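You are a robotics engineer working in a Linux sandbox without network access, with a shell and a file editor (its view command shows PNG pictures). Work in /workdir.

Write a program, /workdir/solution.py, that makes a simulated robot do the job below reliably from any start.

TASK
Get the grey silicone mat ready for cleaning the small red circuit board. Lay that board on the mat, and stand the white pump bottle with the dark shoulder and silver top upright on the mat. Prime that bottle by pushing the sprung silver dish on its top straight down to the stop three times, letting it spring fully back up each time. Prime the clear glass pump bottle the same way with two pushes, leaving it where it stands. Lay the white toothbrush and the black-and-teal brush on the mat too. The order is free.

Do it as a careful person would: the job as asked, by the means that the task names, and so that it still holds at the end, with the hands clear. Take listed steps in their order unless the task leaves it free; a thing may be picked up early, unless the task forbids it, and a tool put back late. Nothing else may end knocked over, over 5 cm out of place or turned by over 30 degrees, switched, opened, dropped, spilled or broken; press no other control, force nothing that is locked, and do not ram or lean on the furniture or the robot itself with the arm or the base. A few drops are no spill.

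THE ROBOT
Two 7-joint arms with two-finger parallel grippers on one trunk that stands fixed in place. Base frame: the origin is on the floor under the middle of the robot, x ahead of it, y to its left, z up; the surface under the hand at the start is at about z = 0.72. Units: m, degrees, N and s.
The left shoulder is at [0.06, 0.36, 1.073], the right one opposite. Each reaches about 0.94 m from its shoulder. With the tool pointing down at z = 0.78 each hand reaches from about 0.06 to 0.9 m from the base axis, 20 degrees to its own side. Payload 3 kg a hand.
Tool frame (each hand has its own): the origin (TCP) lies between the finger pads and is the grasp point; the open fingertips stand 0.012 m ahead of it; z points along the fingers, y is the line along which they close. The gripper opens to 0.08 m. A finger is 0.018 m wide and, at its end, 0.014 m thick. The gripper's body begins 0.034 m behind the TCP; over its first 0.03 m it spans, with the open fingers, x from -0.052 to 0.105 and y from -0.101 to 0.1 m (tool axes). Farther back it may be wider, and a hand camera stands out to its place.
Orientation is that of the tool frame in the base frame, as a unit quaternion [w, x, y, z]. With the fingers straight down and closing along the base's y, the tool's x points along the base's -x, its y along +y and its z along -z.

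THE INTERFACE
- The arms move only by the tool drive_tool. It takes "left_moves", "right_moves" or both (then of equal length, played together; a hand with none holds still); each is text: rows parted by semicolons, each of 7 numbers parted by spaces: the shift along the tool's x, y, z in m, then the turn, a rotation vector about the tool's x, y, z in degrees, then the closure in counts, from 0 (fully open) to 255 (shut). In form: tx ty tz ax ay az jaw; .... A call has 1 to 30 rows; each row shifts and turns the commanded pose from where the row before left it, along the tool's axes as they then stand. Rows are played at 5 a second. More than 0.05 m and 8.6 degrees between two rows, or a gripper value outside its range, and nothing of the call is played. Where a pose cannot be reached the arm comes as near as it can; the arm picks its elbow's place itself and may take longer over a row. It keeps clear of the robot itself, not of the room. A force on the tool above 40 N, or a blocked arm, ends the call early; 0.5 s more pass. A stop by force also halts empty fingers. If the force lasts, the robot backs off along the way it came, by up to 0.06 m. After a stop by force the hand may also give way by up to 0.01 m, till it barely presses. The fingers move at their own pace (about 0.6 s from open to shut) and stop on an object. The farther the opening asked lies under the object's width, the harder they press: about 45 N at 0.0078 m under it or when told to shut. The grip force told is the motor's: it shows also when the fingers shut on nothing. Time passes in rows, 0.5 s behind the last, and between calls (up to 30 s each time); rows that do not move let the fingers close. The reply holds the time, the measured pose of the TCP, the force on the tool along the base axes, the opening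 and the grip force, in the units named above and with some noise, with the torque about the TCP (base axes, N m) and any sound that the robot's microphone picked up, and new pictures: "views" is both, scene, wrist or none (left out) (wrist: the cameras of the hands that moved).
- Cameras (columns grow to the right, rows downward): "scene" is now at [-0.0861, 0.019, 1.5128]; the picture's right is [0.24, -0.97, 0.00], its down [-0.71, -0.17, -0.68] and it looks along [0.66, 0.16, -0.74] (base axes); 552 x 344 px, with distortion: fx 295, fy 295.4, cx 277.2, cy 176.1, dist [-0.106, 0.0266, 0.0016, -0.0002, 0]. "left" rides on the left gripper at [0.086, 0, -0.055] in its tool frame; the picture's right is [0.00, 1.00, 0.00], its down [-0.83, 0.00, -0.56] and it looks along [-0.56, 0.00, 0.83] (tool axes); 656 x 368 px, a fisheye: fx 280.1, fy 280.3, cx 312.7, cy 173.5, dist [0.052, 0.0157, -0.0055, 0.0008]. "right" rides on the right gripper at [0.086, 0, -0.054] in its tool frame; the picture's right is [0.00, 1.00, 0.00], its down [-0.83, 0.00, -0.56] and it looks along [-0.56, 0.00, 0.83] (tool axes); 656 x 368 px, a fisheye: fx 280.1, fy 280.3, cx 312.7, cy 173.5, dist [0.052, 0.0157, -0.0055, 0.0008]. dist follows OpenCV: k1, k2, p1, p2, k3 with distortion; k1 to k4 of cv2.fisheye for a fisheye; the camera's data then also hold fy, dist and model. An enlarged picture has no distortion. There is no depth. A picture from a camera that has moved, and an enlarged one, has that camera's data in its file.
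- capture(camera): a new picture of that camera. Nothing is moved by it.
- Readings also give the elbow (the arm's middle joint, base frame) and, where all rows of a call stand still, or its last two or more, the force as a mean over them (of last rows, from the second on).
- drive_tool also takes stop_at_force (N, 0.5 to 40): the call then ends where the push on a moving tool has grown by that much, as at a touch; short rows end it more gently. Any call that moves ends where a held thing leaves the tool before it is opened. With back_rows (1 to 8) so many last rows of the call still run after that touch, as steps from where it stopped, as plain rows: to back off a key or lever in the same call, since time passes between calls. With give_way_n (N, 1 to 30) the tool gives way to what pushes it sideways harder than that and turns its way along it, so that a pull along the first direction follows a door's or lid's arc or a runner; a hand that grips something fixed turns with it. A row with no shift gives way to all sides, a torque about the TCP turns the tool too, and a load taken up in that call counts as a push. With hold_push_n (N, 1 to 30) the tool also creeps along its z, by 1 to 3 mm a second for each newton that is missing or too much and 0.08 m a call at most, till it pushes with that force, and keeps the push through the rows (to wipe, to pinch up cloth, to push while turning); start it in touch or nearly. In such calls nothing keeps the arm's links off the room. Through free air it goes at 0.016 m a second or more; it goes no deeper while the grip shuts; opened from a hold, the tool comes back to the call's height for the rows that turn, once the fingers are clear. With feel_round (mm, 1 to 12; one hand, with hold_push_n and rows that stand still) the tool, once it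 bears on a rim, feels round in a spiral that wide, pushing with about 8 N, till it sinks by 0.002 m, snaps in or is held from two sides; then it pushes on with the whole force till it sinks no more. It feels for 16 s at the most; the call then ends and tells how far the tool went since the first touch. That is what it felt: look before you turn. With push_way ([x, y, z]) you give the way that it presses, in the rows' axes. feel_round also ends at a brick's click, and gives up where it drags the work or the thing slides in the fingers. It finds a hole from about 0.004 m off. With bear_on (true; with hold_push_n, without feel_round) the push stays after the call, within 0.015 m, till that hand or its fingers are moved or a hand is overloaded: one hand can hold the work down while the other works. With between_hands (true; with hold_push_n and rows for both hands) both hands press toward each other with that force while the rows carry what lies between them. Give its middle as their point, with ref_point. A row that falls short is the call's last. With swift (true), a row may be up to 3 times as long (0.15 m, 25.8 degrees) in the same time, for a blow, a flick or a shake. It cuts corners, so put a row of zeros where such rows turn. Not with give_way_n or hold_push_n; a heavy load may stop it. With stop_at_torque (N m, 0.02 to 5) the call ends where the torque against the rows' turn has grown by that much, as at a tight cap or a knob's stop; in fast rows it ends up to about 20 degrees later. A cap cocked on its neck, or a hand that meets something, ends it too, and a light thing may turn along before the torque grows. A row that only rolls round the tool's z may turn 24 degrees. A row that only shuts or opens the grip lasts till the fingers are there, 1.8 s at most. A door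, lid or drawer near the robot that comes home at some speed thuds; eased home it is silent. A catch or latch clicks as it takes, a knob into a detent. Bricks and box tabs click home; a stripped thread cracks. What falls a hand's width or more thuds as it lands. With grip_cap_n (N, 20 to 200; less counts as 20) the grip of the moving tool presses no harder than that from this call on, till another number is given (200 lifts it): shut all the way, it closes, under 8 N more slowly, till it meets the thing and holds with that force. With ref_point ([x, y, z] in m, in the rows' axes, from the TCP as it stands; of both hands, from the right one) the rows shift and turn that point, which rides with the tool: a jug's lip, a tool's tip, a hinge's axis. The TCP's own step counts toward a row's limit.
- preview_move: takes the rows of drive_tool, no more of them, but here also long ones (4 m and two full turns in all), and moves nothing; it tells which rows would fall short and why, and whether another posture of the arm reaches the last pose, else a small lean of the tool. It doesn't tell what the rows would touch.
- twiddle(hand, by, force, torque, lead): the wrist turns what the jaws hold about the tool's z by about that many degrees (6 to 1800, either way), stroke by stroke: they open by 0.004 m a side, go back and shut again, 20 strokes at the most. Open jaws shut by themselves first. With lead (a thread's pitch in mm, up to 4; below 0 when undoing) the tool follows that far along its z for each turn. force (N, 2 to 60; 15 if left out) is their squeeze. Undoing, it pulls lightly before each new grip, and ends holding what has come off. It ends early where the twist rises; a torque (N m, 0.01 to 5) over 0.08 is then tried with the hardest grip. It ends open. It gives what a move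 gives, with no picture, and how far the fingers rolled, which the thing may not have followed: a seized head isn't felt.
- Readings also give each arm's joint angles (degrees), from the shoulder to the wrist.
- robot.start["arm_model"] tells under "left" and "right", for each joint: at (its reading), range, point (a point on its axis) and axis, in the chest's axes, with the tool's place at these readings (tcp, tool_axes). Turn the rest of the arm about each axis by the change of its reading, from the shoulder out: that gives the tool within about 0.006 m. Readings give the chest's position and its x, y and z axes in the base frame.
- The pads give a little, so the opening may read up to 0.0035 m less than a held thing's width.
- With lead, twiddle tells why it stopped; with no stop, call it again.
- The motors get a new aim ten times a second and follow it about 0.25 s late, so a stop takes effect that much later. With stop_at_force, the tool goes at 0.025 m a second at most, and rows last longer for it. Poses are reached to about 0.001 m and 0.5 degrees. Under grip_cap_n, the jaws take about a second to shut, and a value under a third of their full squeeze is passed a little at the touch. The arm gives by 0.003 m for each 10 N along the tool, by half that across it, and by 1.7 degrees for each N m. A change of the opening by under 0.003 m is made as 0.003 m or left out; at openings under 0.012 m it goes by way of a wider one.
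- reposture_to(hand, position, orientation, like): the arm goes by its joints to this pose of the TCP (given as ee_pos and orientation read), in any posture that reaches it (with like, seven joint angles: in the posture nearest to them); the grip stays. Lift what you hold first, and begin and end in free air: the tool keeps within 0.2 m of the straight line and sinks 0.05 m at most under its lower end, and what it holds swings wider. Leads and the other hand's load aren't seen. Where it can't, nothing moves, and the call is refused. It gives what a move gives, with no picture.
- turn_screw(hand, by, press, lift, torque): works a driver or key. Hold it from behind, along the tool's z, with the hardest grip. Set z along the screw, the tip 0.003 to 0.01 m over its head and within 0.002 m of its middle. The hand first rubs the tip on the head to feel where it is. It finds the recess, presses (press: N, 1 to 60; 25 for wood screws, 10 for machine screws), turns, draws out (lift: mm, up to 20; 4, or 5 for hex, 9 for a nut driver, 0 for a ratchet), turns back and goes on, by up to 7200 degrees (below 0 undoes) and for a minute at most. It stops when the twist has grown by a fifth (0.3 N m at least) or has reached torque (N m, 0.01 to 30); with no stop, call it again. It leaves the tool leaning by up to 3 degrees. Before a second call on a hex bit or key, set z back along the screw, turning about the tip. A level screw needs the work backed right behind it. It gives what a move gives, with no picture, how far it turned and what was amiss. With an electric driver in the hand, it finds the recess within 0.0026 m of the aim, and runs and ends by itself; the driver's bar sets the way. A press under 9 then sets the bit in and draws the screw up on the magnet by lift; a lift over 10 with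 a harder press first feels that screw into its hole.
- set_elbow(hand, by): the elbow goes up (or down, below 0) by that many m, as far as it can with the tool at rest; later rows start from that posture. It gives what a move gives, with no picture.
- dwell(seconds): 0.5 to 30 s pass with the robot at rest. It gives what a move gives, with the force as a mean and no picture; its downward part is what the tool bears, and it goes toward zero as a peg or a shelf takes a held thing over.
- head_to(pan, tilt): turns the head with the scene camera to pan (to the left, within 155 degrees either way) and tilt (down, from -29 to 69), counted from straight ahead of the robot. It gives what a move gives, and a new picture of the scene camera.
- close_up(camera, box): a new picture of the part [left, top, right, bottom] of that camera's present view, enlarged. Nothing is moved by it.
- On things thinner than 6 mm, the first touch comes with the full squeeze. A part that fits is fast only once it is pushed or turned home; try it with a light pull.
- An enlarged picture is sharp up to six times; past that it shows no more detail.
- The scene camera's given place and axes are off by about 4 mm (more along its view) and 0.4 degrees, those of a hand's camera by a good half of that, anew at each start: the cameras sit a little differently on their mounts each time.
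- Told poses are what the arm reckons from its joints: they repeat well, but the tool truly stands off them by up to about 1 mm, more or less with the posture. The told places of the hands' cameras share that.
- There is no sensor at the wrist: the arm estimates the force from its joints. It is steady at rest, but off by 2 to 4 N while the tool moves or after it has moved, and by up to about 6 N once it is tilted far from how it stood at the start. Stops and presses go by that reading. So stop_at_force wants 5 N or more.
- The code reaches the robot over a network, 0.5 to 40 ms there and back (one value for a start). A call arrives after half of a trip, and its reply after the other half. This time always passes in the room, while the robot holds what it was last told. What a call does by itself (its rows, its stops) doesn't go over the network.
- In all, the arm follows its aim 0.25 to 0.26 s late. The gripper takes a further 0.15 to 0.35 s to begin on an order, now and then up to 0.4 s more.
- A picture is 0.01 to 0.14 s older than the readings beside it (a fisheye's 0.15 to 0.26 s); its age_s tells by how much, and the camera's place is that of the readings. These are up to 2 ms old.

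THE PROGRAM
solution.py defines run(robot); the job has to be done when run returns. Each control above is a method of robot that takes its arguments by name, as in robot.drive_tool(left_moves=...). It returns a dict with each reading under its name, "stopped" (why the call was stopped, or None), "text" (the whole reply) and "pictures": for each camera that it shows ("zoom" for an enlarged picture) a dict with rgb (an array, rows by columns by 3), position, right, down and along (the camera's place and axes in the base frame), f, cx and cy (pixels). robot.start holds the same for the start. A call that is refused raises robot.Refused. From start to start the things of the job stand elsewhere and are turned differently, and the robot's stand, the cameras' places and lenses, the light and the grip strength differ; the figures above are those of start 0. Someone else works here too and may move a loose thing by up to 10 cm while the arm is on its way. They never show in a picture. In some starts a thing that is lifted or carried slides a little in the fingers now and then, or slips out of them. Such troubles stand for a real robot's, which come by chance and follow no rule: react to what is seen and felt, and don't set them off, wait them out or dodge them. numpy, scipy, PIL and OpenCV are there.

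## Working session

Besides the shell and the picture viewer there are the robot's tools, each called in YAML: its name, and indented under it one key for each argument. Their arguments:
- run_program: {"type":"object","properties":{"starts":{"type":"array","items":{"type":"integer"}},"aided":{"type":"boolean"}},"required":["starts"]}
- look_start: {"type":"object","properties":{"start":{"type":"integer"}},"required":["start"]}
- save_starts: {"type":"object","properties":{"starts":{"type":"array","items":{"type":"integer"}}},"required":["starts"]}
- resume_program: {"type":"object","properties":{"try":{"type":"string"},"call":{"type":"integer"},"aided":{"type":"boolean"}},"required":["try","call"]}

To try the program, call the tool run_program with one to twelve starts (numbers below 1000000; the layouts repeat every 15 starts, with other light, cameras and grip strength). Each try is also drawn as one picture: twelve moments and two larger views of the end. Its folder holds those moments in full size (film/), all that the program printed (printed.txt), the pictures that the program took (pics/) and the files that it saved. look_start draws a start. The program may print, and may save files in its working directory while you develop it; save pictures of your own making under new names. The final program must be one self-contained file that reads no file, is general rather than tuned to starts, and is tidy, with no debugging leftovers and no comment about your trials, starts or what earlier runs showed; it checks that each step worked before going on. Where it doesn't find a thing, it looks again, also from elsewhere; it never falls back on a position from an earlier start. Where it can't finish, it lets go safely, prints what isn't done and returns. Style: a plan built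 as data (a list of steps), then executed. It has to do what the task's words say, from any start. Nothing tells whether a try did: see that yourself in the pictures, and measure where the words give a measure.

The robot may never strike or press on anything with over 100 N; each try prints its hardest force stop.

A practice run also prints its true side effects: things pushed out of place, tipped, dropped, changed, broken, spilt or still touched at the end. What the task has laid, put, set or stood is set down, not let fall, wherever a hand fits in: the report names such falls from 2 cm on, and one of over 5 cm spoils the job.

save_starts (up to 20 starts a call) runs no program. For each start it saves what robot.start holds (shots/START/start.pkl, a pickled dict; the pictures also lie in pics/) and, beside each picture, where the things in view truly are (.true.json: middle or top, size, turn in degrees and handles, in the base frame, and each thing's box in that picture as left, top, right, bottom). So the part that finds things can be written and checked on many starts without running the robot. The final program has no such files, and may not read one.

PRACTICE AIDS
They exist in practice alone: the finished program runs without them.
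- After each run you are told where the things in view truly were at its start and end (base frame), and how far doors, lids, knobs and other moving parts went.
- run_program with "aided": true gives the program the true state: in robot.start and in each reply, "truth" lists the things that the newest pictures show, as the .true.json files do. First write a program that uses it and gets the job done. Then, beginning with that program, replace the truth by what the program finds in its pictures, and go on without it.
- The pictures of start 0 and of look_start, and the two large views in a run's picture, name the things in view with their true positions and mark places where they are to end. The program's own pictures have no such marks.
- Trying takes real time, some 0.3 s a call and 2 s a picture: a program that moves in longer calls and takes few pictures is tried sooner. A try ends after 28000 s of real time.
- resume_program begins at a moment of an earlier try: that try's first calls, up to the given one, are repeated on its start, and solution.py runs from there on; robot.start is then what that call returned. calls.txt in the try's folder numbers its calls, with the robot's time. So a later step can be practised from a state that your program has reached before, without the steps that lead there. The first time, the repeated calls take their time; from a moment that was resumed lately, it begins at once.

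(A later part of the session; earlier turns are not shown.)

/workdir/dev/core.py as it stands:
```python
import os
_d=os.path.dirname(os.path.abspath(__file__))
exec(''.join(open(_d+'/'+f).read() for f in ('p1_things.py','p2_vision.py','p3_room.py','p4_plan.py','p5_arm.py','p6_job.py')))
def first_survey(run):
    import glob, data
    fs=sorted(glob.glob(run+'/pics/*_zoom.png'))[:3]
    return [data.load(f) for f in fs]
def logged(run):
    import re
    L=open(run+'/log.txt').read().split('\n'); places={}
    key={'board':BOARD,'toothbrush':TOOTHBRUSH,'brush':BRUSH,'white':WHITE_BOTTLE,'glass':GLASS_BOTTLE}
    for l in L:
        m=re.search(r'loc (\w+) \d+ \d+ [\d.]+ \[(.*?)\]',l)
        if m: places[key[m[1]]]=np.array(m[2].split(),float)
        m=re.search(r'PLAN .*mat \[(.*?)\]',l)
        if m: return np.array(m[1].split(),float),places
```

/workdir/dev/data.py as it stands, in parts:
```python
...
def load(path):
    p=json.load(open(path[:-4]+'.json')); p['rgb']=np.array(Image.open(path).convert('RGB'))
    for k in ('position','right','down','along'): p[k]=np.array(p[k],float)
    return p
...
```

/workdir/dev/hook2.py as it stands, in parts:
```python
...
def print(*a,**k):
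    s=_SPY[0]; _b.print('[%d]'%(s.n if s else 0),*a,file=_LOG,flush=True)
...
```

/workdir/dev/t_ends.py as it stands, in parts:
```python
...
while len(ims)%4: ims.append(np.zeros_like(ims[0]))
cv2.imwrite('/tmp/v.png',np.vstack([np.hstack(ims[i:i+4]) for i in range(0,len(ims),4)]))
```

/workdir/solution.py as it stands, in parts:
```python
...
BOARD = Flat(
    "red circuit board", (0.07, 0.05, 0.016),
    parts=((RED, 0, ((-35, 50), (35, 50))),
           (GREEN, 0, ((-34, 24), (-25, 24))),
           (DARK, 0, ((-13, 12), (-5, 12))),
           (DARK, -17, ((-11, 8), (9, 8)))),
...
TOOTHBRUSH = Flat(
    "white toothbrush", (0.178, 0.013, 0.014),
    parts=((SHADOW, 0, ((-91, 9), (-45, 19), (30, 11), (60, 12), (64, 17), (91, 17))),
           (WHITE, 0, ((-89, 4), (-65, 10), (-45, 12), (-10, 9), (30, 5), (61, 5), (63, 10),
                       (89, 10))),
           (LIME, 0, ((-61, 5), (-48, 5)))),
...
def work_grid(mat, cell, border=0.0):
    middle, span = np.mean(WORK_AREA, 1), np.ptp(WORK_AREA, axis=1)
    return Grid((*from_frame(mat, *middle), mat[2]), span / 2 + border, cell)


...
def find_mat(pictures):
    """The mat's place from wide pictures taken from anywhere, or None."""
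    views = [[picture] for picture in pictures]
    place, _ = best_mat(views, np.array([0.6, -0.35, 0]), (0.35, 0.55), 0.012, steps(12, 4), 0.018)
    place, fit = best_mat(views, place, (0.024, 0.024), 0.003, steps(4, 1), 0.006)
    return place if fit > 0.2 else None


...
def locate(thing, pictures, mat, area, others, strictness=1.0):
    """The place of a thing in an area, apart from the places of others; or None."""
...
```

```bash
cd /workdir; sed -n 420,830p solution.py
```

```text
    if thing.dark_band:
        dark, bright = (cv2.remap(light, pixels(h, r, steps(60, 15))[0], None, cv2.INTER_LINEAR)
                        for h, r in thing.dark_band)
        fit *= 0.6 + 0.4 * np.clip((bright - dark) / 0.5, 0, 1).mean(1)
    return fit


def match_bottle(thing, pictures, mat, area):
    """The local peaks, as (match, place), of a bottle's fit over an area."""
    points = area.points()
    match = np.zeros(area.shape, np.float32)
    for picture in pictures:
        shown = project(picture, at_height(points, TABLE_Z + thing.size[2]))[1]
        if shown.any():
            parts = np.array_split(points[shown], shown.sum() // 8000 + 1)
            fit = [bottle_fit(thing, picture, mat, spots, 0.6 * area.cell) for spots in parts]
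            match[shown] = np.maximum(match[shown], np.concatenate(fit))
    peaks = (match >= cv2.dilate(match, area.disc(0.012))) & (match > 0)
    return list(zip(match[peaks], at_height(points[peaks], 0.0)))


def strongest(found, count, barred):
    """The best few places of (match, place) that lie apart and outside each (place, radius)."""
    kept = []
    for _, place in sorted(found, key=lambda entry: -entry[0]):
        if len(kept) < count and all(np.hypot(*(place - other)[:2]) > radius
                                     for other, radius in barred + kept):
            kept.append((place, 0.02))
    return [place for place, _ in kept]


def locate(thing, pictures, mat, area, others, strictness=1.0):
    """The place of a thing in an area, apart from the places of others; or None."""
    barred = [(place, 0.4 * (thing.size[1] + other.size[1])) for other, place in others.items()]
    found = [(strictness * thing.sure, None)]
    if isinstance(thing, Bottle):
        for guess in strongest(match_bottle(thing, pictures, mat, area), 4, barred):
            found += match_bottle(thing, pictures, mat, Grid(guess, (0.005, 0.005), 0.001))
    else:
        coarse = match_flat(thing, pictures, mat, area, range(0, 180, 5))
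        for guess in strongest(coarse, 3, barred):
            found += match_flat(thing, pictures, mat, Grid(guess, (0.012, 0.005), 0.001),
                                guess[2] + steps(4, 1))
    return max(found, key=lambda entry: entry[0])[1]


def streaks(image, reach=8):
    """The strongest mean of an image along any short line through each pixel."""
    means = []
    for angle in range(0, 180, 12):
        ends = np.rint(reach + turned(angle, np.array((-reach, reach)), 0)).astype(int).tolist()
        line = cv2.line(np.zeros((2 * reach + 1, 2 * reach + 1), np.float32), *ends, 1)
        means.append(np.abs(cv2.filter2D(image, -1, line / line.sum())))
    return np.max(means, 0)


def find_clutter(pictures, mat, places, grid):
    """The height to allow for other things that are seen lying about."""
    view, seen = top_view(pictures, grid, TABLE_Z + MAT_THICKNESS)
    points, eye = grid.points(), pictures[0]["position"]
    hidden = inside_table(mat, points) < 0.005
    for thing, place in places.items():
        base = footprint(thing, place)
        rise = thing.size[2] / (eye[2] - TABLE_Z - thing.size[2])
        hidden |= grid.hull(np.concatenate([base, base + (base - eye[:2]) * rise]))
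    seen &= cv2.dilate(hidden.astype(np.uint8), grid.disc(0.01)) == 0
    for ground in (inside_mat(mat, points) > 0, inside_mat(mat, points) <= 0):
        if (ground & seen).any():       # level out the step between the mat and the table
            view[ground] -= np.median(view[ground & seen], 0)
    from_corner = np.linalg.norm(MAT_HALF - np.abs(into_frame(mat, points)), axis=-1)
    plain = seen & (np.abs(inside_mat(mat, points)) > 0.007) & (from_corner > 0.045)
    bodies = (np.linalg.norm(contrast(view, grid, 0.06), axis=-1) > 0.17) & plain
    bodies = cv2.morphologyEx(bodies.astype(np.uint8), cv2.MORPH_OPEN, grid.disc(0.002))
    bodies = cv2.morphologyEx(bodies, cv2.MORPH_CLOSE, grid.disc(0.012))
    lines = (streaks(contrast(view, grid, 0.007)[..., 0].clip(-0.05, 0.05)) > 0.02) & plain
    _, label, sizes, _ = cv2.connectedComponentsWithStats(
        cv2.dilate(lines.astype(np.uint8), grid.disc(0.002)))
    lines = (label > 0) & (sizes[label, 2:4].max(-1) * grid.cell > 0.03)
    return np.maximum(bodies * CLUTTER_HEIGHT, lines * WIRE_HEIGHT)


# ------------------------------------------------------------------ reach and room for the hand

SHOULDERS = {"left": (0.06, 0.36, 1.073), "right": (0.06, -0.36, 1.073)}
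PARKING = {"right": (0.36, -0.42, 1.35, 0, 0), "left": (0.36, 0.42, 1.35, 0, 0)}
HOVER_Z = 0.93                      # the empty hand travels and looks from this height up
FULL_OPENING = 0.08
MARGINS = (0.005, 0.012, 0.022, 0.04)   # sideways gaps to keep: the first is a must
CROWDING_COSTS = (30, 8, 2, 0.5)        # what it costs to give up each of them


def tool_axes(poses):
    """The tool's axes at a pose, or at each of several, as the columns of a matrix."""
    angles = np.asarray(poses, float)[..., 3:] * (1, -1)
    return Rotation.from_euler("ZY", angles, degrees=True).as_matrix() * (-1, 1, -1)


def from_tool(poses, points):
    return poses[:, None, :3] + points @ tool_axes(poses).swapaxes(1, 2)


def bearing(hand, xy):
    """The direction from the shoulder to points."""
    return np.degrees(np.arctan2(xy[..., 1] - SHOULDERS[hand][1], xy[..., 0] - SHOULDERS[hand][0]))


def unwound(hand, poses):
    """Poses with their yaw counted so that no way between two crosses the wrist's stop."""
    poses = np.array(poses, float)
    poses[..., 3] = bearing(hand, poses) + wrapped(poses[..., 3] - bearing(hand, poses))
    return poses


def strain(hand, poses):
    """What poses cost an arm in stretch and twist; infinite where they are out of reach."""
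    along = tool_axes(poses)[..., 2]
    flange = poses[..., :3] - 0.207 * along - SHOULDERS[hand]
    depth = (flange * along).sum(-1)
    stretch = np.hypot(depth, np.linalg.norm(flange - depth[..., None] * along, axis=-1) - 0.088)
    twist = (poses[..., 3] - bearing(hand, poses)) * (1 if hand == "right" else -1)
    cost = (twist / 70) ** 2 + np.maximum(np.abs(stretch - 0.495) - 0.17, 0) / 0.02
    return np.where((np.abs(stretch - 0.495) < 0.21) & (np.abs(twist - 25) < 130), cost, np.inf)


def hand_points(opening):
    """The undersides of the fingers, the gripper and the wrist, in the tool frame."""
    fingers = [(x, side * (opening / 2 + out), z) for side in (-1, 1) for x in (-0.009, 0.009)
               for out, z in ((0, 0.012), (0.014, 0.012), (0.024, 0), (0.036, -0.015))]
    body = pairs((-0.025, 0, 0.025), np.linspace(-0.103, 0.103, 9))
    camera_mount = pairs((-0.054, 0.055, 0.08, 0.107), (-0.02, 0.02))
    flange = pairs((-0.08, -0.04), (-0.08, -0.04))
    wrist = turned(np.arange(0, 360, 24), 0.11, 0)
    return np.concatenate([fingers, at_height(body, -0.031), at_height(camera_mount, -0.036),
                           at_height(flange, -0.105), at_height(wrist, -0.17)])


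class Bench:
    """What is known of the bench: the mat, the things' places and the height of all else."""

    def __init__(self, mat, places, views=()):
        self.mat, self.places = mat, places
        self.grid, fine = work_grid(mat, 0.003, border=0.25), work_grid(mat, 0.001)
        points = self.grid.points()
        self.heights = (floor_z(mat, points) - TABLE_Z).astype(np.float32)
        balls = [(height + radius, x, y, radius) for one, other, radius in EQUIPMENT
                 for x, y, height in np.linspace(one, other, 40)]
        for top, x, y, radius in sorted(balls):
            middle = np.rint(self.grid.index(from_frame(mat, x, y))).astype(int)
            cv2.circle(self.heights, middle.tolist(), round(radius / self.grid.cell), top, -1)
        for pictures in views:
            clutter = np.pad(find_clutter(pictures, mat, places, fine)[1:-1, 1:-1], 1)
            np.maximum(self.heights, fine.sample(clutter, points), out=self.heights)

    def is_on_mat(self, thing, place):
        return inside_mat(self.mat, footprint(thing, place)).min() > 0.004


class Relief:
    """The height of all that is on the bench, but for one thing, widened by each margin."""

    def __init__(self, bench, places, without=None):
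        self.mat, self.grid = bench.mat, bench.grid
        heights = bench.heights.copy()
        for thing, place in places.items():
            if thing is not without:
                covered = self.grid.hull(footprint(thing, place))
                heights[covered] = np.maximum(heights[covered], thing.size[2] + MAT_THICKNESS)
        self.levels = TABLE_Z + np.stack([cv2.dilate(heights, self.grid.disc(margin))
                                          for margin in MARGINS], -1)

    def depths(self, points):
        """How deep each set of points lies in the relief, for each margin."""
        return (self.grid.sample(self.levels, points[..., :2]) - points[..., 2:]).max(-2)

    def crowding(self, points, full_depth=0.01):
        """What each set of points costs for lying near things; infinite where it would touch."""
        depths = self.depths(points)
        cost = np.clip(depths / full_depth, 0, 1) @ CROWDING_COSTS
        return np.where(depths[..., 0] > 0.004, np.inf, cost)

    def fits_hand(self, pose, opening):
        return self.crowding(from_tool(pose[None], hand_points(opening)))[0] < np.inf

    def standing(self, thing, places):
        """The crowding of a thing at each of several places; here even a wire counts in full."""
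        underside = at_height(footprint(thing, places), floor_z(self.mat, places[:, None, :2]))
        return self.crowding(underside, WIRE_HEIGHT - MAT_THICKNESS)


def route(hand, start, goal, points, relief, clearance, over_table=False):
    """The cost and poses of the lowest way with one bend that keeps points clear of the relief."""
    along, aside, turn = np.reshape(
        np.meshgrid((0.15, 0.5, 0.85), steps(0.18, 0.03), (0, 0.5, 1)), (3, -1))
    way = goal - start
    bends = start + along[:, None] * way
    bends[:, :2] += turned(np.degrees(np.arctan2(way[1], way[0])), 0, aside)
    bends[:, 3] = start[3] + turn * way[3]
    ways = np.concatenate([np.linspace(start, bends, 14, endpoint=False, axis=1),
                           np.linspace(bends, goal, 15, axis=1)], 1)
    swept = from_tool(ways.reshape(-1, 5), points)
    lifts = np.maximum(relief.depths(swept) + clearance, 0).reshape(len(ways), -1, len(MARGINS))
    lift = maximum_filter1d(lifts[..., 1], 3)
    ways[..., 2] += lift
    hops = np.diff(ways, axis=1)
    length = np.linalg.norm(hops[..., :2], axis=-1)
    cost = (((lift.max(1) - clearance).clip(0) / 0.018) ** 2 + 3 * length.sum(1)
            + 150 * ((lifts[:, 1:, 1:] - clearance).clip(0, 0.05).mean(-1) * length).sum(1)
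            + np.abs(hops[..., 3]).max(1) / 20
            + strain(hand, ways.reshape(-1, 5)).reshape(len(ways), -1).clip(0, 300).mean(1))
    if over_table:
        cost += 300 * (0.03 - inside_table(relief.mat, ways[..., :2]).min(1)).clip(0)
    return cost.min(), ways[cost.argmin()]


# ------------------------------------------------------------------ the plan

PUSHES = {GLASS_BOTTLE: 2, WHITE_BOTTLE: 3}
TO_MAT = (BOARD, TOOTHBRUSH, BRUSH, WHITE_BOTTLE)

FINGER_GAP = 0.002                  # between the bench and fingertips that hold a flat thing
CAP_HEIGHT = 0.093                  # where a bottle is held
CARRY_CLEARANCE = 0.015
GRIP_PLAYS = {0.026: 0, 0.016: 7}   # how much wider than a thing the jaws may open, and the cost
RELEASE_PLAY = 0.014                # how much wider they open to let go of it


@dataclass(frozen=True)
class Grip:
    """A way to hold a thing."""
    hand: str
    along: float        # where along the thing
    turn: float         # the tool's yaw against the thing
    tilt: float
    width: float
    play: float
    skew: float         # how far the closing jaws turn the thing

    @property
    def opening(self):
        return min(self.width + self.play + 0.0004 * abs(self.skew), FULL_OPENING)

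    def squared(self, place):
        """Where a thing at a place lies once the jaws have closed on it."""
        yaw = place[2] + self.skew
        return np.array([*from_frame(place, self.along, 0) - turned(yaw, self.along, 0), yaw])

    def floor(self, places, mat):
        """The highest floor under the open fingertips, with the thing at each of the places."""
        tips = pairs((-0.012, 0.012), np.multiply((-1, 1), self.opening / 2 + 0.016))
        tips = turned(self.turn, *tips.T) + (self.along, 0)
        return floor_z(mat, places[..., None, :2] + turned(places[..., 2:], *tips.T)).max(-1)

    def poses(self, thing, places, mat):
        """The tool's pose when it holds the thing at a place, or at each of several."""
        xy = places[..., :2] + turned(places[..., 2], self.along, 0)
        if isinstance(thing, Bottle):
            z = floor_z(mat, xy) + CAP_HEIGHT
        else:
            z = self.floor(places, mat) + FINGER_GAP + turned(self.tilt, 0.012, -0.009)[0]
        rest = np.broadcast_arrays(z, places[..., 2] + self.turn, self.tilt)
        return unwound(self.hand, np.concatenate([xy, np.stack(rest, -1)], -1))


@dataclass(frozen=True, eq=False)
class Put:
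    """Pick a thing up where it is and set it down at the goal."""
    thing: object
    place: np.ndarray
    goal: np.ndarray
    grip: Grip

    def ends(self, mat):
        """The tool's poses for picking up and for setting down."""
        return [self.grip.poses(self.thing, place, mat)
                for place in (self.grip.squared(self.place), self.goal)]

    def __str__(self):
        return "put the %s at (%.2f, %.2f) with the %s hand" % (
            self.thing.name, *self.goal[:2], self.grip.hand)


@dataclass(frozen=True, eq=False)
class Prime:
    """Push a bottle's dish to its stop so many times with the shut fingertips."""
    thing: Bottle
    place: np.ndarray
    pushes: int
    hand: str
    yaw: float
    tilt: float

    def __str__(self):
        return "push the dish of the %s %d time(s) with the %s hand" % (
            self.thing.name, self.pushes, self.hand)


def dish_pose(thing, place, mat, yaw, tilt):
    """The pose in which the shut fingertips just touch the middle of a bottle's dish."""
    tip = (0.009 if tilt else 0.0, 0, 0.012)
    dish = at_height(place[:2], floor_z(mat, place[:2]) + thing.size[2])
    return np.array([*(dish - tool_axes((0, 0, 0, yaw, tilt)) @ tip), yaw, tilt])


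def carry_route(put, relief):
    """The cost and poses of the way from the step's place to its goal."""
    start, goal = put.ends(relief.mat)
    load = at_height(footprint(put.thing, put.grip.squared(put.place)),
                     floor_z(relief.mat, put.place[:2]))
    points = np.concatenate([hand_points(put.grip.width), (load - start[:3]) @ tool_axes(start)])
    return route(put.grip.hand, start, goal, points, relief, CARRY_CLEARANCE, over_table=True)


class Planner:
    """Builds the list of steps that is left to do."""

    def __init__(self, bench, failures):
        self.bench, self.mat, self.failures = bench, bench.mat, failures
        self.goals = cache(self.goals)

    def effort(self, hand, poses):
        """The strain of poses, and more for those near one that has failed before."""
        cost = strain(hand, poses)
        for failed_hand, pose in self.failures:
            near = ((np.linalg.norm(poses[..., :2] - pose[:2], axis=-1) < 0.03)
                    & (np.abs(poses[..., 3] - pose[3]) < 20))
            cost = cost + 15 * near * (failed_hand == hand)
        return cost

    def grip_cost(self, thing, place, relief, grip):
        held = grip.squared(place)[None]
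        pose = grip.poses(thing, held, self.mat)
        cost = (self.effort(grip.hand, pose) + GRIP_PLAYS[grip.play]
                + relief.crowding(from_tool(pose, hand_points(grip.opening))))
        if isinstance(thing, Bottle):
            return cost[0] + grip.tilt / 5
        if grip.skew:
            cost += abs(grip.skew) / 4 + relief.standing(thing, held)
        cost += thing.step_cost * (grip.floor(held, self.mat) > floor_z(self.mat, place[:2]))
        return cost[0] + grip.tilt / 2

    def grips(self, thing, place, relief, awkward):
        """The best few (cost, grip) for each hand and tilt; awkward ones may be steep or askew."""
        is_round = isinstance(thing, Bottle)
        turns = range(0, 360, 15 if is_round else 180)
        skews = (0, -18, 18, -32, 32) if awkward and thing.size[1] < 0.02 else (0,)
        for hand, tilt in product(SHOULDERS, (0, 12, 22, 30) if awkward else (0, 12)):
            options = []
            for (along, turn, width, cost), more, skew in product(thing.holds, turns, skews):
                grips = [Grip(hand, along, turn + more, tilt, width, play, skew)
                         for play in GRIP_PLAYS]
                costs = [cost + self.grip_cost(thing, place, relief, grip) for grip in grips]
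                if min(costs) < np.inf:
                    options.append((min(costs), grips[np.argmin(costs)]))
            yield from sorted(options, key=lambda option: option[0])[:2 if is_round else 4]

    def goals(self, thing, on_mat):
        """The places that suit a thing, on the mat or else near it, and their costs."""
        ys = np.arange(0.1, 0.33, 0.01) if on_mat else np.arange(0.38, 0.7, 0.025)
        spots = from_frame(self.mat, *pairs(np.arange(-0.18, 0.11, 0.01), ys).T)
        places = np.concatenate([at_height(spots, self.mat[2] + yaw) for yaw in range(0, 360, 15)])
        covered = footprint(thing, places)
        inside = inside_mat(self.mat, covered)
        if on_mat:
            room, cost = inside.min(1), 10 * into_frame(self.mat, places)[:, 1]
        else:
            room = np.minimum(-inside.max(1), inside_table(self.mat, covered).min(1) - 0.02)
            cost = 20 + 60 * np.linalg.norm(into_frame(self.mat, places) - (-0.1, 0.35), axis=1)
        cost += 300 * (0.025 - room).clip(0)
        free = (room > 0.014) & (Relief(self.bench, {}).standing(thing, places) < np.inf)
        return places[free], cost[free]

    def puts(self, thing, places, on_mat, awkward):
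        """Up to three different (cost, Put) for a thing, with the things at these places."""
        place, relief = places[thing], Relief(self.bench, places, thing)
        goals, goal_costs = self.goals(thing, on_mat)
        goal_costs = goal_costs + relief.standing(thing, goals) / 2
        options = []
        for grip_cost, grip in self.grips(thing, place, relief, awkward) if len(goals) else ():
            poses = grip.poses(thing, goals, self.mat)
            turn = np.abs(poses[:, 3] - grip.poses(thing, place, self.mat)[3])
            cost = grip_cost + goal_costs + self.effort(grip.hand, poses) + turn / 90
            best = np.argsort(cost)[:800]
            cost = cost[best] + relief.crowding(
                from_tool(poses[best], hand_points(grip.width + RELEASE_PLAY)))
            options += [(c, goal, grip) for c, goal in zip(cost, goals[best]) if c < np.inf]
        chosen = []
        for cost, goal, grip in sorted(options, key=lambda option: option[0]):
            if all(np.hypot(*(goal - put.goal)[:2]) > 0.045 for _, put in chosen):
                put = Put(thing, place, goal, grip)
                chosen.append((cost + carry_route(put, relief)[0], put))
                if len(chosen) == 3:
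                    break
        return chosen

    def waiting(self, places):
        return [thing for thing in TO_MAT
                if thing in places and not self.bench.is_on_mat(thing, places[thing])]

    def sequels(self, spent, puts, places):
        """The states that one more Put leads to.

        A thing that no hand can take to the mat at once is put near it, for the other hand.
        """
        for thing in self.waiting(places):
            is_first_move = all(put.thing is not thing for put in puts)
            ways = product((True, False) if is_first_move else (True,), (False, True))
            options = next(filter(None, (self.puts(thing, places, *way) for way in ways)), [])
            in_the_way = 2 * len(self.waiting(places)) * isinstance(thing, Bottle)
            for cost, put in options:
                yield spent + cost + in_the_way, puts + [put], {**places, thing: put.goal}
```

```bash
cd /workdir; sed -n 830,1230p solution.py
```

```text
    def moves(self):
        """The Puts that bring most things onto the mat, by a beam search over their order."""
        def rank(state):
            return state[0] + 100 * len(self.waiting(state[2]))

        beam = [(0.0, [], self.bench.places)]
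        best = beam[0]
        while beam and self.waiting(best[2]):
            sequels = (sequel for state in beam for sequel in self.sequels(*state))
            beam = sorted(sequels, key=rank)[:8]
            best = min([best, *beam], key=rank)
        return best[1]

    def prime(self, thing, places, pushes):
        """The Prime for a bottle, as a list that is empty if there is nothing to be done."""
        if thing not in places or not pushes:
            return []
        relief, options = Relief(self.bench, places, thing), []
        for hand, yaw, tilt in product(SHOULDERS, range(-120, 121, 8), (0, 10, 20, 30)):
            pose = dish_pose(thing, places[thing], self.mat, yaw, tilt)[None]
            cost = (self.effort(hand, pose) + tilt / 5
                    + relief.crowding(from_tool(pose - (0, 0, 0.015, 0, 0), hand_points(0))))[0]
            options.append((cost, Prime(thing, places[thing], pushes, hand, yaw, tilt)))
        cost, step = min(options, key=lambda option: option[0])
        return [step] if cost < np.inf else []

    def plan(self, pushes_left):
        puts = self.moves()
        final = {**self.bench.places, **{put.thing: put.goal for put in puts}}
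        return (self.prime(GLASS_BOTTLE, self.bench.places, pushes_left[GLASS_BOTTLE]) + puts
                + self.prime(WHITE_BOTTLE, final, pushes_left[WHITE_BOTTLE]))


# ------------------------------------------------------------------ the arms

FAST, SLOW, GENTLE, CREEP = 0.04, 0.012, 0.003, 0.001   # metres a row
TOUCH_FORCE, BUMP_FORCE = 6, 10
EMPTY_WIDTH = 0.002                                     # shut fingers that read less hold nothing


class Setback(Exception):
    """A step can't go on as planned."""


def raised(pose, by):
    return np.add(pose, (0, 0, by, 0, 0))


def hovering(pose):
    return raised(pose, max(HOVER_Z - pose[2], 0))


class Arm:
    """One arm with its gripper and its camera."""

    def __init__(self, robot, hand):
        self.robot, self.hand, self.reply, self.jaw = robot, hand, robot.start, 0

    def reading(self, name):
        return np.array(self.reply[f"{self.hand}_{name}"], float)

    def axes(self):
        return Rotation.from_quat(np.roll(self.reading("orientation"), -1)).as_matrix()

    def pose(self):
        axes = self.axes()
        angles = np.degrees(np.arctan2((-axes[0, 1], -axes[2, 0]), (axes[1, 1], -axes[2, 2])))
        return unwound(self.hand, (*self.reading("ee_pos"), *angles))

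    def rows(self, poses):
        position, axes, rows = self.reading("ee_pos"), self.axes(), []
        for pose, next_axes in zip(poses, tool_axes(poses)):
            shift = (pose[:3] - position) @ axes
            turn = Rotation.from_matrix(axes.T @ next_axes).as_rotvec(degrees=True)
            rows.append(" ".join(f"{value:.5f}" for value in (*shift, *turn)) + f" {self.jaw}")
            position, axes = pose[:3], next_axes
        return rows

    def drive(self, rows, **options):
        """Play rows; tell whether they ran to their end."""
        for first in range(0, len(rows), 30):
            moves = {f"{self.hand}_moves": ";".join(rows[first:first + 30])}
            self.reply = self.robot.drive_tool(**moves, **options)
            if self.reply["stopped"]:
                return False
        return True

    def follow(self, waypoints, pace, **options):
        """Go through poses in straight lines; tell whether nothing stopped the arm."""
        poses = [self.pose()]
        for goal in waypoints:
            way = goal - poses[-1]
            count = int(max(np.linalg.norm(way[:3]) / pace, np.abs(way[3:]).sum() / 7)) + 1
            poses.extend(np.linspace(poses[-1], goal, count + 1)[1:])
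        return self.drive(self.rows(poses[1:]), **options)

    def is_at(self, pose, tolerance=0.005):
        error = np.abs(self.pose() - pose)
        return error[:3].max() < tolerance and error[3:].max() < 3

    def move(self, waypoints, pace=FAST, **options):
        """Go through poses in free air."""
        if not (self.follow(waypoints, pace, **options) and self.is_at(waypoints[-1])):
            raise Setback(f"the {self.hand} hand didn't get to where it was sent")

    def can_reach(self, poses):
        moves = {f"{self.hand}_moves": ";".join(self.rows(poses))}
        return "fall short" not in self.robot.preview_move(**moves)["text"]

    def rise(self):
        if self.pose()[2] < HOVER_Z - 0.005:
            self.follow([hovering(self.pose())], FAST / 2)

    def travel(self, goal, relief):
        """Take the empty hand over the loose things and round the equipment to a pose."""
        self.rise()
        goal = unwound(self.hand, goal)
        if not self.is_at(goal):
            way = route(self.hand, self.pose(), goal, hand_points(FULL_OPENING), relief, 0.03)[1]
            if not self.follow(way, FAST):
                raise Setback(f"the {self.hand} arm was stopped on its way")

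    def touch_down(self, pose, beyond):
        """Sink gently to a little beyond a pose; the height over it of a touch, or None."""
        for height, pace in ((0.003, GENTLE), (-beyond, CREEP)):
            if not self.follow([raised(pose, height)], pace, stop_at_force=TOUCH_FORCE):
                return self.pose()[2] - pose[2]
        return None

    def open_to(self, opening):
        self.jaw = round(255 * (1 - min(opening / FULL_OPENING, 1)))
        self.drive([f"0 0 0 0 0 0 {self.jaw}"])

    def holds(self, width):
        return max(width - 0.007, EMPTY_WIDTH) < self.reading("grip_width") < width + 0.005

    def look(self, regions):
        """An enlarged picture of each region, given by its corner points."""
        wide = self.robot.capture(camera=self.hand)["pictures"][self.hand]
        pictures = []
        for corners in regions:
            pixels = project(wide, corners)[0]
            box = np.clip([pixels.min(0), pixels.max(0)], 0, wide["rgb"].shape[1::-1]).astype(int)
            if np.all(box[1] - box[0] > 20):
                reply = self.robot.close_up(camera=self.hand, box=box.ravel().tolist())
                pictures.append(reply["pictures"]["zoom"])
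        return pictures or [wide]


# ------------------------------------------------------------------ the job

VIEWPOINTS = ((-0.07, 0.5), (-0.07, 0.26), (-0.07, 0.7), (0.04, 0.42))  # from the mat's middle
HEAD_VIEWS = ((-25, 45), (0, 45), (-50, 45), (25, 45))                  # pan and tilt
DISH_TRAVEL = 0.006
OVERTRAVELS = (0.007, 0.01)     # aimed beyond a dish's stop; the arm's give turns that into force
STOP_FORCE = 6                  # well over what a dish's spring can bear
MAX_PLANS = 20


def region(place, half, top):
    """The corners of the space over a rectangle round a place."""
    xy = from_frame(place, *(pairs((-1, 0, 1), (-1, 0, 1)) * half).T)
    return np.concatenate([at_height(xy, TABLE_Z), at_height(xy, TABLE_Z + top)])


def has_moved(thing, place, expected):
    turn = abs(wrapped(place[2] - expected[2])) if isinstance(thing, Flat) else 0
    return np.hypot(*(place - expected)[:2]) > 0.018 or turn > 12


class Job:
    """The robot at work: what it knows of the bench, and the doing of the steps."""

    def __init__(self, robot):
        self.robot = robot
        self.arms = {hand: Arm(robot, hand) for hand in PARKING}
        self.active = None                  # the hand that is not parked
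        self.bench = None
        self.pushes_left = dict(PUSHES)
        self.failures = []                  # (hand, pose) that didn't work

    def begin(self):
        """Park the hands and find the mat; tell whether it was found."""
        for hand, arm in self.arms.items():
            arm.follow([np.array(PARKING[hand], float)], FAST)
        mat = find_mat(list(self.robot.start["pictures"].values()))
        for pan, tilt in HEAD_VIEWS:
            if mat is None:
                mat = find_mat([self.robot.head_to(pan=pan, tilt=tilt)["pictures"]["scene"]])
        if mat is not None:
            self.bench = Bench(mat, {})
        return mat is not None

    def relief(self, without=None):
        return Relief(self.bench, self.bench.places, without)

    def park(self):
        if self.active:
            self.arms[self.active].travel(PARKING[self.active], self.relief())
            self.active = None

    def send(self, hand, pose):
        """Bring a hand to a pose, with the other one out of the way."""
        if hand != self.active:
            self.park()
            self.active = hand
        self.arms[hand].travel(pose, self.relief())
        return self.arms[hand]

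    def fail(self, arm, pose, reason):
        self.failures.append((arm.hand, pose))
        raise Setback(reason)

    # ---- looking

    def overlook(self, viewpoint):
        """Pictures of the whole work area from over a point."""
        mat = self.bench.mat
        pose = np.array([*from_frame(mat, *viewpoint), 1.15, 0, -7])
        hand = min(self.arms, key=lambda hand: strain(hand, pose) + 2 * (hand != self.active))
        if strain(hand, pose) == np.inf:
            return []
        return self.send(hand, pose).look(
            [region(np.array([*from_frame(mat, -0.01, y), mat[2]]), (0.19, 0.13), 0.13)
             for y in (0.25, 0.5, 0.75)])

    def find(self, thing, pictures, mat, others):
        """The place of a thing if it is where it was, else the best anywhere; or None."""
        last = self.bench.places.get(thing)
        if last is not None:
            place = locate(thing, pictures, mat, Grid(last, (0.03, 0.03), 0.003), others)
            if place is not None and not has_moved(thing, place, last):
                return place
        return locate(thing, pictures, mat, work_grid(mat, 0.003), others)

    def survey(self):
        """Find all things afresh, looking from further viewpoints while any is missing."""
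        mat, places, views = self.bench.mat, {}, []
        for pictures in filter(None, map(self.overlook, VIEWPOINTS)):
            if not views:
                mat = refine_mat(pictures, mat)
            views.append(pictures)
            for thing in THINGS:
                if thing not in places:
                    place = self.find(thing, pictures, mat, places)
                    places.update({} if place is None else {thing: place})
            if len(places) == len(THINGS):
                break
        self.bench = Bench(mat, places, views)

    def sight(self, thing, expected, hand, yaw, tilt):
        """Bring a hand over a thing that the survey found and find its place from there."""
        top = np.array([*expected[:2], TABLE_Z + thing.size[2], yaw, tilt])
        axes = tool_axes(top)
        position = top[:3] + 0.02 * axes[:, 0]
        position += axes[:, 2] * (HOVER_Z - position[2]) / axes[2, 2]
        arm = self.send(hand, (*position, yaw, tilt))
        pictures = arm.look([region(expected, np.add(thing.size[:2], 0.06) / 2, thing.size[2])])
        area = Grid(expected, (0.03, 0.03), 0.002)
        place = locate(thing, pictures, self.bench.mat, area, {}, strictness=0.75)
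        if place is None:
            self.fail(arm, unwound(hand, top), f"the {thing.name} isn't seen where it was")
        if has_moved(thing, place, expected):
            raise Setback(f"the {thing.name} has been moved")
        return place

    # ---- priming

    def prime(self, step):
        for _ in range(step.pushes):
            place = self.sight(step.thing, step.place, step.hand, step.yaw, step.tilt)
            touch = dish_pose(step.thing, place, self.bench.mat, step.yaw, step.tilt)
            self.push(self.arms[step.hand], step.thing, unwound(step.hand, touch))

    def push(self, arm, bottle, touch):
        """Push a dish straight down to its stop and let it come up again."""
        if not arm.can_reach([hovering(touch), touch]):
            self.fail(arm, touch, f"the {bottle.name} is out of reach that way")
        if arm.jaw < 255:
            arm.open_to(0)
        arm.move([hovering(touch), raised(touch, 0.012)], SLOW, stop_at_force=BUMP_FORCE)
        unloaded = arm.reading("contact_force")[2]
        for overtravel in OVERTRAVELS:
            free = arm.follow([raised(touch, -DISH_TRAVEL - overtravel)], GENTLE, stop_at_force=25)
            at_stop = not free or abs(arm.reading("contact_force")[2] - unloaded) > STOP_FORCE
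            if at_stop:
                break
        depth = touch[2] - arm.pose()[2]
        arm.follow([raised(touch, 0.025)], GENTLE * 2)
        if not (at_stop and 0 < depth < DISH_TRAVEL + 0.008):
            self.fail(arm, touch, f"the dish of the {bottle.name} wasn't felt at its stop")
        self.pushes_left[bottle] -= 1

    # ---- moving things

    def put(self, step):
        thing, grip, mat = step.thing, step.grip, self.bench.mat
        arm, relief = self.arms[grip.hand], self.relief(thing)
        pick, drop = step.ends(mat)
        if not (relief.fits_hand(drop, grip.width + RELEASE_PLAY)
                and relief.standing(thing, step.goal[None])[0] < np.inf):
            raise Setback(f"there is no room for the {thing.name} at its goal")
        step = replace(step, place=self.sight(thing, step.place, grip.hand, *pick[3:]))
        pick = step.ends(mat)[0]
        if not relief.fits_hand(pick, grip.opening):
            self.fail(arm, pick, f"there is no room for the fingers beside the {thing.name}")
        way = carry_route(step, relief)[1]
        if not arm.can_reach([hovering(pick), pick, *way[::2], drop, hovering(drop)]):
            self.failures.append((arm.hand, drop))
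            self.fail(arm, pick, f"the way of the {thing.name} is out of reach")
        self.grasp(arm, thing, grip, pick)
        self.carry(arm, thing, grip, pick, way, drop)
        self.bench.places[thing] = step.goal
        self.survey()
        if thing not in self.bench.places:
            raise Setback(f"the {thing.name} isn't seen where it was put")

    def grasp(self, arm, thing, grip, pick):
        arm.open_to(grip.opening)
        arm.move([hovering(pick), raised(pick, 0.06)], FAST / 2)
        touch = arm.touch_down(pick, 0)
        if touch is not None:
            if touch > MAT_THICKNESS:
                self.fail(arm, pick, f"the fingers didn't get down beside the {thing.name}")
            arm.follow([raised(arm.pose(), FINGER_GAP)], GENTLE)
        arm.open_to(0)
        if not arm.holds(grip.width):
            arm.open_to(grip.opening)
            self.fail(arm, pick, f"the fingers didn't close on the {thing.name}")

    def carry(self, arm, thing, grip, pick, way, drop):
        """Carry a held thing along a way and set it down; if that fails, take it back."""
        try:
            arrived = arm.follow(way[:1], GENTLE * 2) and arm.follow(way[1:], SLOW)
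            if not arm.holds(grip.width):
                arrived = False
                arm.open_to(0)
                if arm.reading("grip_width") < EMPTY_WIDTH:
                    raise Setback(f"the {thing.name} has slipped out of the fingers")
            if not (arrived and arm.is_at(way[-1], 0.012) and self.set_down(arm, drop)):
                reached = np.linalg.norm(way[:, :2] - arm.pose()[:2], axis=1).argmin()
                arm.follow(way[reached::-1], SLOW)
                self.set_down(arm, pick)
                self.fail(arm, drop, f"the {thing.name} couldn't be set down there")
        finally:
            arm.open_to(grip.width + RELEASE_PLAY)
            arm.rise()

    @staticmethod
    def set_down(arm, pose):
        """Lower a held thing till the bench bears it; tell whether that is at the right height."""
        for _ in range(2):
            touch = arm.touch_down(pose, 0.01)
            if touch is None or touch < 0.006:
                return True
        return touch < 0.012

    # ---- the whole

    def execute(self, plan):
        for step in plan:
            place = self.bench.places.get(step.thing)
            if place is None or has_moved(step.thing, place, step.place):
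                raise Setback(f"the {step.thing.name} isn't where the plan has it")
            print(f"Now: {step}.")
            (self.put if isinstance(step, Put) else self.prime)(replace(step, place=place))

    def left_to_do(self):
        places = self.bench.places if self.bench else {}
        return ([f"the {thing.name} isn't seen on the mat" for thing in TO_MAT
                 if thing not in places or not self.bench.is_on_mat(thing, places[thing])]
                + [f"the {bottle.name} lacks {pushes} push(es)"
                   for bottle, pushes in self.pushes_left.items() if pushes])

    def work(self):
        """Survey, plan and execute, till a survey shows that no step is left."""
        for _ in range(MAX_PLANS):
            try:
                self.survey()
                plan = Planner(self.bench, self.failures).plan(self.pushes_left)
                if not plan:
                    return
                self.execute(plan)
            except (Setback, self.robot.Refused) as setback:
                print(f"Planning anew: {setback}.")


def run(robot):
    job = Job(robot)
    try:
        if job.begin():
            job.work()
            job.park()
    except (Setback, robot.Refused) as setback:
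        print(f"Stopping: {setback}.")
    left = job.left_to_do()
    print("Not done: " + "; ".join(left) + "." if left else "The mat is ready.")
```

```bash
cd /workdir; cmp solution.py runs/018_start234/solution.py && cmp solution.py runs/017_start202/solution.py && echo same; cd dev; cat > /tmp/z.py <<'E'
import glob,cv2,numpy as np
ims=[]
for s in (234,222,237,252):
    z=sorted(glob.glob('/workdir/runs/018_start%d/pics/*_zoom.png'%s))
    im=cv2.imread(z[-3]); h,w=im.shape[:2]
    c=im[int(h*.12):int(h*.75),int(w*.35):int(w*.98)]
    c=cv2.resize(c,(760,760),interpolation=cv2.INTER_CUBIC); cv2.putText(c,str(s),(5,25),0,0.8,(0,255,255),2); ims.append(c)
cv2.imwrite('/tmp/v.png',np.vstack([np.hstack(ims[:2]),np.hstack(ims[2:])]))
E
python3 /tmp/z.py
cat > /tmp/after.py <<'E'
import sys; sys.path.insert(0,'/workdir/dev')
from core import *
import glob,data
np.set_printoptions(suppress=True,precision=3)
def surveys(run):
    z=sorted(glob.glob(run+'/pics/*_zoom.png')); n=[int(f.split('/')[-1][:3]) for f in z]
    return [(n[i],[data.load(f) for f in z[i:i+3]]) for i in range(len(z)-2) if n[i+2]==n[i]+2]
for st,m,t in ((216,(.751,-.326),BOARD),(219,(.451,-.626),BOARD),(237,(.451,-.526),TOOTHBRUSH)):
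    run='/workdir/runs/018_start%d'%st
    mat=find_mat([data.load(f) for f in sorted(glob.glob(run+'/pics/000_*.png'))])
    print(st,mat)
    for n,p in surveys(run)[:6]:
        print(st,n,locate(t,p,mat,work_grid(mat,0.003),{}))
E
python3 /tmp/after.py; grep -n "preview" /workdir/runs/018_start234/calls.txt | cut -c1-260
```

```text
same
216 [ 0.746 -0.323 -0.333]
216 7 [ 0.578  0.221 94.   ]
216 61 [ 0.58  0.22 94.  ]
216 80 [  0.635   0.171 109.   ]
216 105 [  0.606  -0.043 104.   ]
216 129 [  0.608  -0.043 104.   ]
216 152 [  0.607  -0.043 104.   ]
219 [ 0.459 -0.623  0.   ]
219 7 [ 0.384  0.03  88.   ]
219 57 [ 0.383  0.032 88.   ]
219 78 [ 0.403 -0.048 88.   ]
219 103 [ 0.415 -0.411 17.   ]
219 128 [ 0.416 -0.412 17.   ]
219 151 [ 0.417 -0.413 17.   ]
237 [ 0.455 -0.525 -1.   ]
237 7 [ 0.36   0.126 78.   ]
237 60 [ 0.361  0.122 78.   ]
237 85 [ 0.362  0.122 78.   ]
237 104 [ 0.405  0.052 78.   ]
237 130 [ 0.421 -0.223  1.   ]
237 155 [ 0.423 -0.222  0.   ]
11:11 49.4 s preview_move
20:20 67.5 s preview_move
29:29 90.4 s preview_move
39:39 133.1 s preview_move
58:58 186.3 s preview_move
80:80 237.9 s preview_move
101:101 284.1 s preview_move
110:110 302.0 s preview_move
120:120 326.9 s preview_move
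142:142 380.3 s preview_move
151:151 395.3 s preview_move
160:160 410.5 s preview_move
169:169 425.7 s preview_move
178:178 441.1 s preview_move
188:188 462.9 s preview_move
210:210 508.0 s preview_move
219:219 526.3 s preview_move
227:227 542.9 s preview_move
```

View /tmp/v.png

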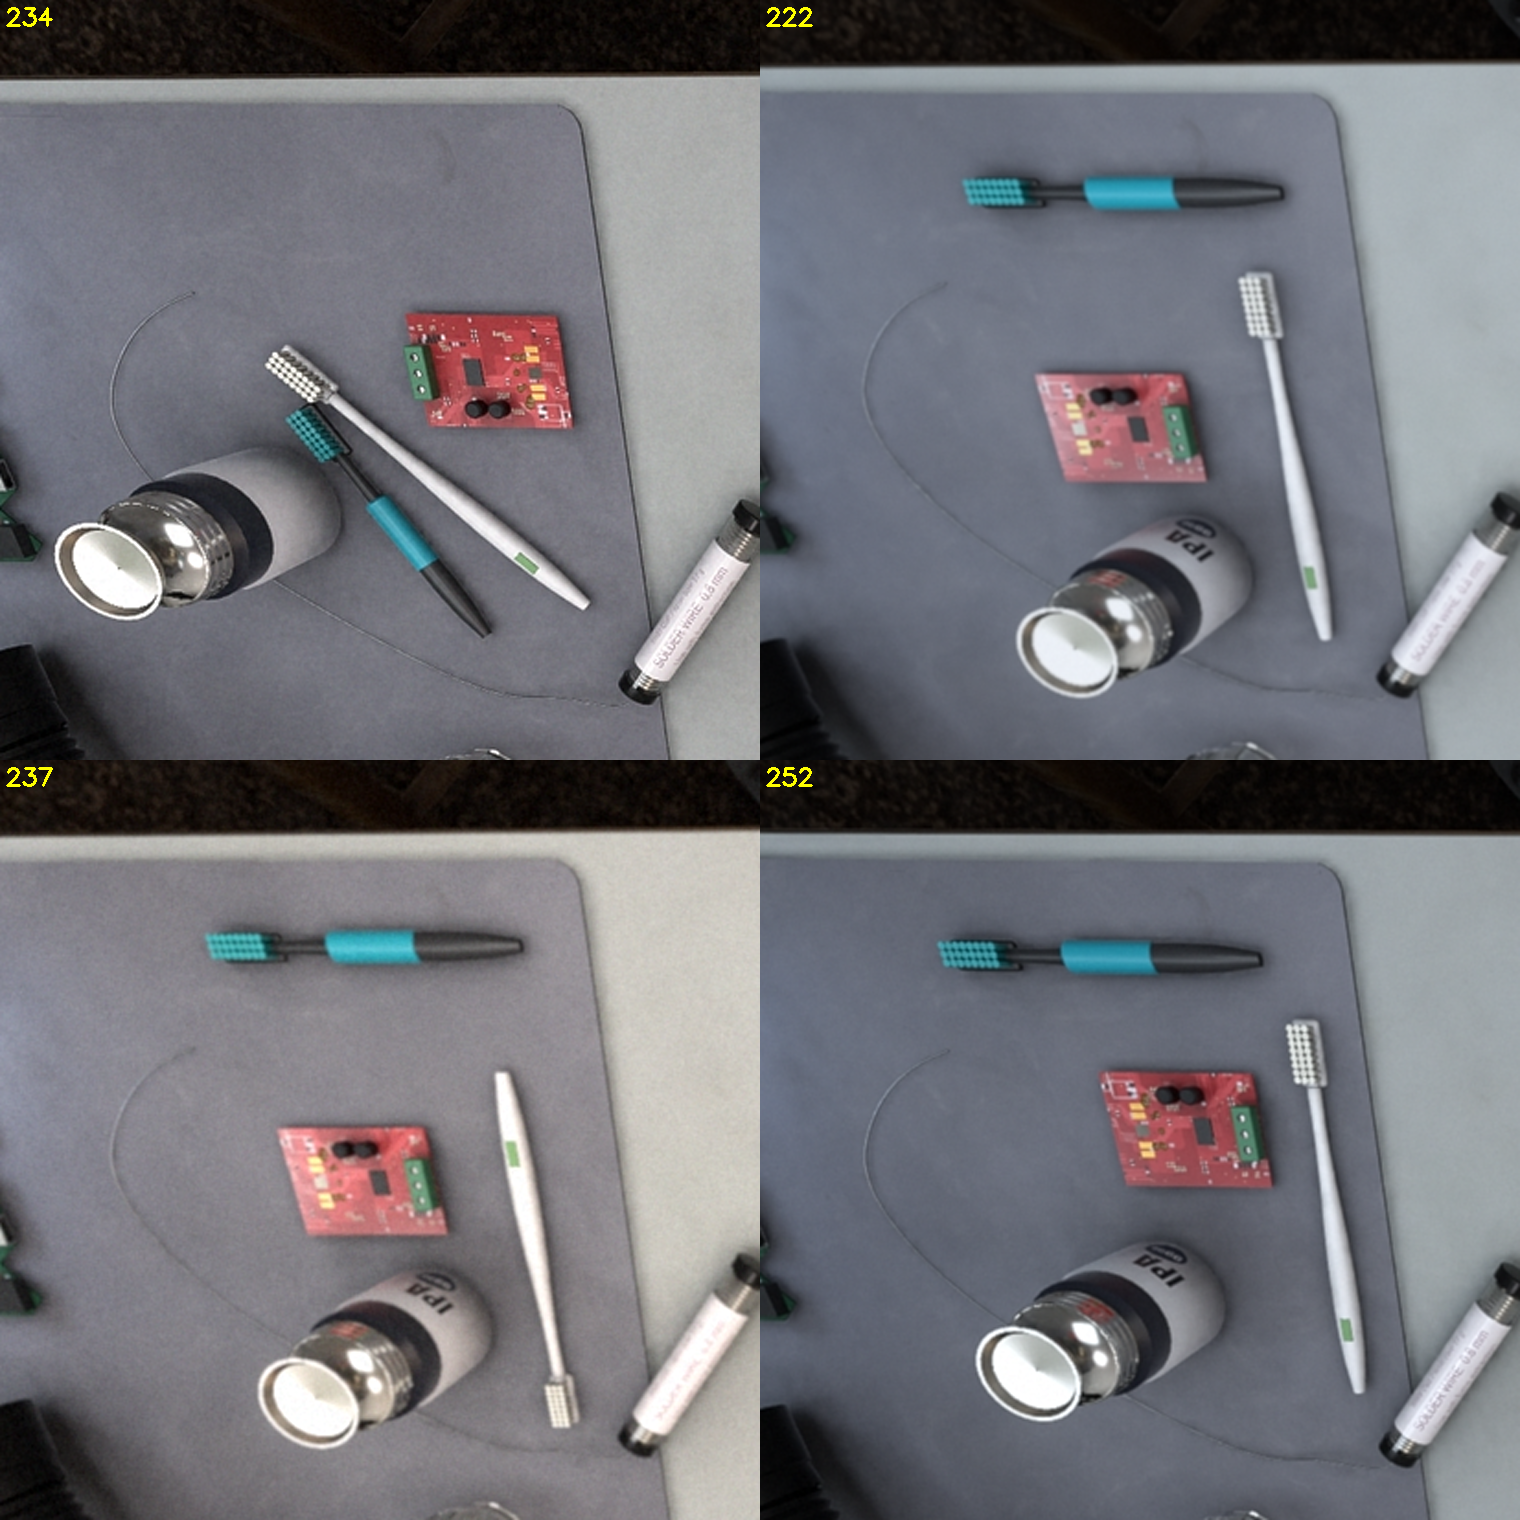

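```bash
cd /workdir; cp solution.py dev/solution_run018.py.txt; cat dev/build.sh; cat dev/hook2.py; sed -n 136,152p runs/018_start234/calls.txt | cut -c1-150
```

```text
#!/bin/sh
cd /workdir/dev
cat p1_things.py p2_vision.py p3_room.py p4_plan.py p5_arm.py p6_job.py > /workdir/solution.py
[ "$1" = dev ] && cat hook2.py >> /workdir/solution.py
python3 -c "import ast;ast.parse(open('/workdir/solution.py').read())" && wc -l /workdir/solution.py


# ---- development only ----
import json as _json, builtins as _b, time as _time
np.set_printoptions(suppress=True)
_LOG=open('log.txt','w'); _SPY=[None]
def print(*a,**k):
    s=_SPY[0]; _b.print('[%d]'%(s.n if s else 0),*a,file=_LOG,flush=True)
_NAMES={BOARD:'charger board',TOOTHBRUSH:'cleaning toothbrush',BRUSH:'detail brush',WHITE_BOTTLE:'alcohol pump bottle',GLASS_BOTTLE:'glass dispenser dish'}
class _Spy:
    def __init__(s, robot):
        s._r=robot; s.start=robot.start; s.Refused=robot.Refused; s.n=0; s.log=[]; s.truth={}; s.tag=''; s.calls=open('spy.txt','w')
        s._see(robot.start)
    def _see(s, rep):
        for t in rep.get('truth',[]) or []:
            old=s.truth.get(t['name'])
            if old and t['name'] in list(_NAMES.values())+['solder wire tube'] and np.linalg.norm(np.subtract(old['centre'],t['centre']))>0.004:
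                print('      TRUTH',t['name'],old['centre'],old.get('yaw'),'->',t['centre'],t.get('yaw'),t.get('tilt'))
            s.truth[t['name']]=t
        for cam,p in (rep.get('pictures') or {}).items():
            s.log.append({'n':s.n,'cam':cam,'key':[float(p['f']),float(p['cx'])]+[float(v) for v in p['position']],'tag':s.tag,'seen':[t['name'] for t in rep.get('truth',[])],'things':{n:{k:t.get(k) for k in('centre','yaw','tilt','now')} for n,t in s.truth.items()}})
            _json.dump(s.log,open('truthlog.json','w'))
    def __getattr__(s, name):
        f=getattr(s._r,name)
        def call(**kw):
            s.n+=1
            try: rep=f(**kw)
            except s.Refused as e:
                print('      REFUSED',name,e); raise
            s._see(rep)
            h='left' if 'left_moves' in kw else 'right'
            if name=='drive_tool':
                s.calls.write('%d %s rows=%d %s t=%s pos=%s F=%s w=%s J=%s\n'%(s.n,h,kw[h+'_moves'].count(';')+1,kw.get('stop_at_force',''),rep['time_s'],rep[h+'_ee_pos'],rep[h+'_contact_force'],rep[h+'_grip_width'],rep[h+'_joint angles'])); s.calls.flush()
                if rep['stopped'] and 'as much as was asked' not in rep['stopped']: print('      STOPPED',rep['stopped'],rep[h+'_ee_pos'],rep[h+'_grip_width'])
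                if 'sound' in rep['text'] or 'heard' in rep['text']: print('      SOUND',[l for l in rep['text'].split('\n') if 'sound' in l or 'heard' in l])
            if name=='preview_move' and 'every row' not in rep['text']: print('      PREVIEW',rep['text'][:400])
            return rep
        return call
_locate=locate; _best=[0]
_mf,_mb=match_flat,match_bottle
def _watch(f):
    def g(thing,pictures,mat,area,*a):
        r=f(thing,pictures,mat,area,*a)
        if area.cell==0.001 and r: _best[0]=max(_best[0],max(e[0] for e in r))
        return r
    return g
match_flat,match_bottle=_watch(_mf),_watch(_mb)
def locate(thing,pictures,mat,area,taken,strictness=1):
    _best[0]=0; place=_locate(thing,pictures,mat,area,taken,strictness); t=_SPY[0].truth.get(_NAMES[thing]); e=''
    if t and place is not None: e='err %s %s'%(np.round((place[:2]-t['centre'][:2])*1000),round(wrapped(place[2]-t['yaw'])) if isinstance(thing,Flat) else '')
    print('      loc',thing.name.split()[-1] if isinstance(thing,Flat) else thing.name.split()[0],len(pictures),area.shape[0],'%.2f'%_best[0],None if place is None else np.round(place,3),e)
    return place
_plan=Planner.plan
def _p(self,pl):
    t=_time.time(); r=_plan(self,pl); print('  PLAN %.0fs mat'%(_time.time()-t),np.round(self.mat,3))
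    for s in r: print('     ',s,getattr(s,'grip',None) or (s.yaw,s.tilt),np.round(getattr(s,'goal',s.place),3))
    return r
Planner.plan=_p
_run=run
def run(robot):
    _SPY[0]=_Spy(robot); t=_time.time(); _run(_SPY[0]); print('real %.0fs'%(_time.time()-t))
136 365.7 s close_up
137 365.7 s close_up
138 373.7 s drive_tool
139 380.1 s drive_tool
140 380.1 s capture
141 380.1 s close_up
142 380.3 s preview_move
143 386.6 s drive_tool
144 386.6 s capture
145 386.6 s close_up
146 386.6 s close_up
147 386.7 s close_up
148 395.1 s drive_tool
149 395.1 s capture
150 395.1 s close_up
151 395.3 s preview_move
152 401.7 s drive_tool
```

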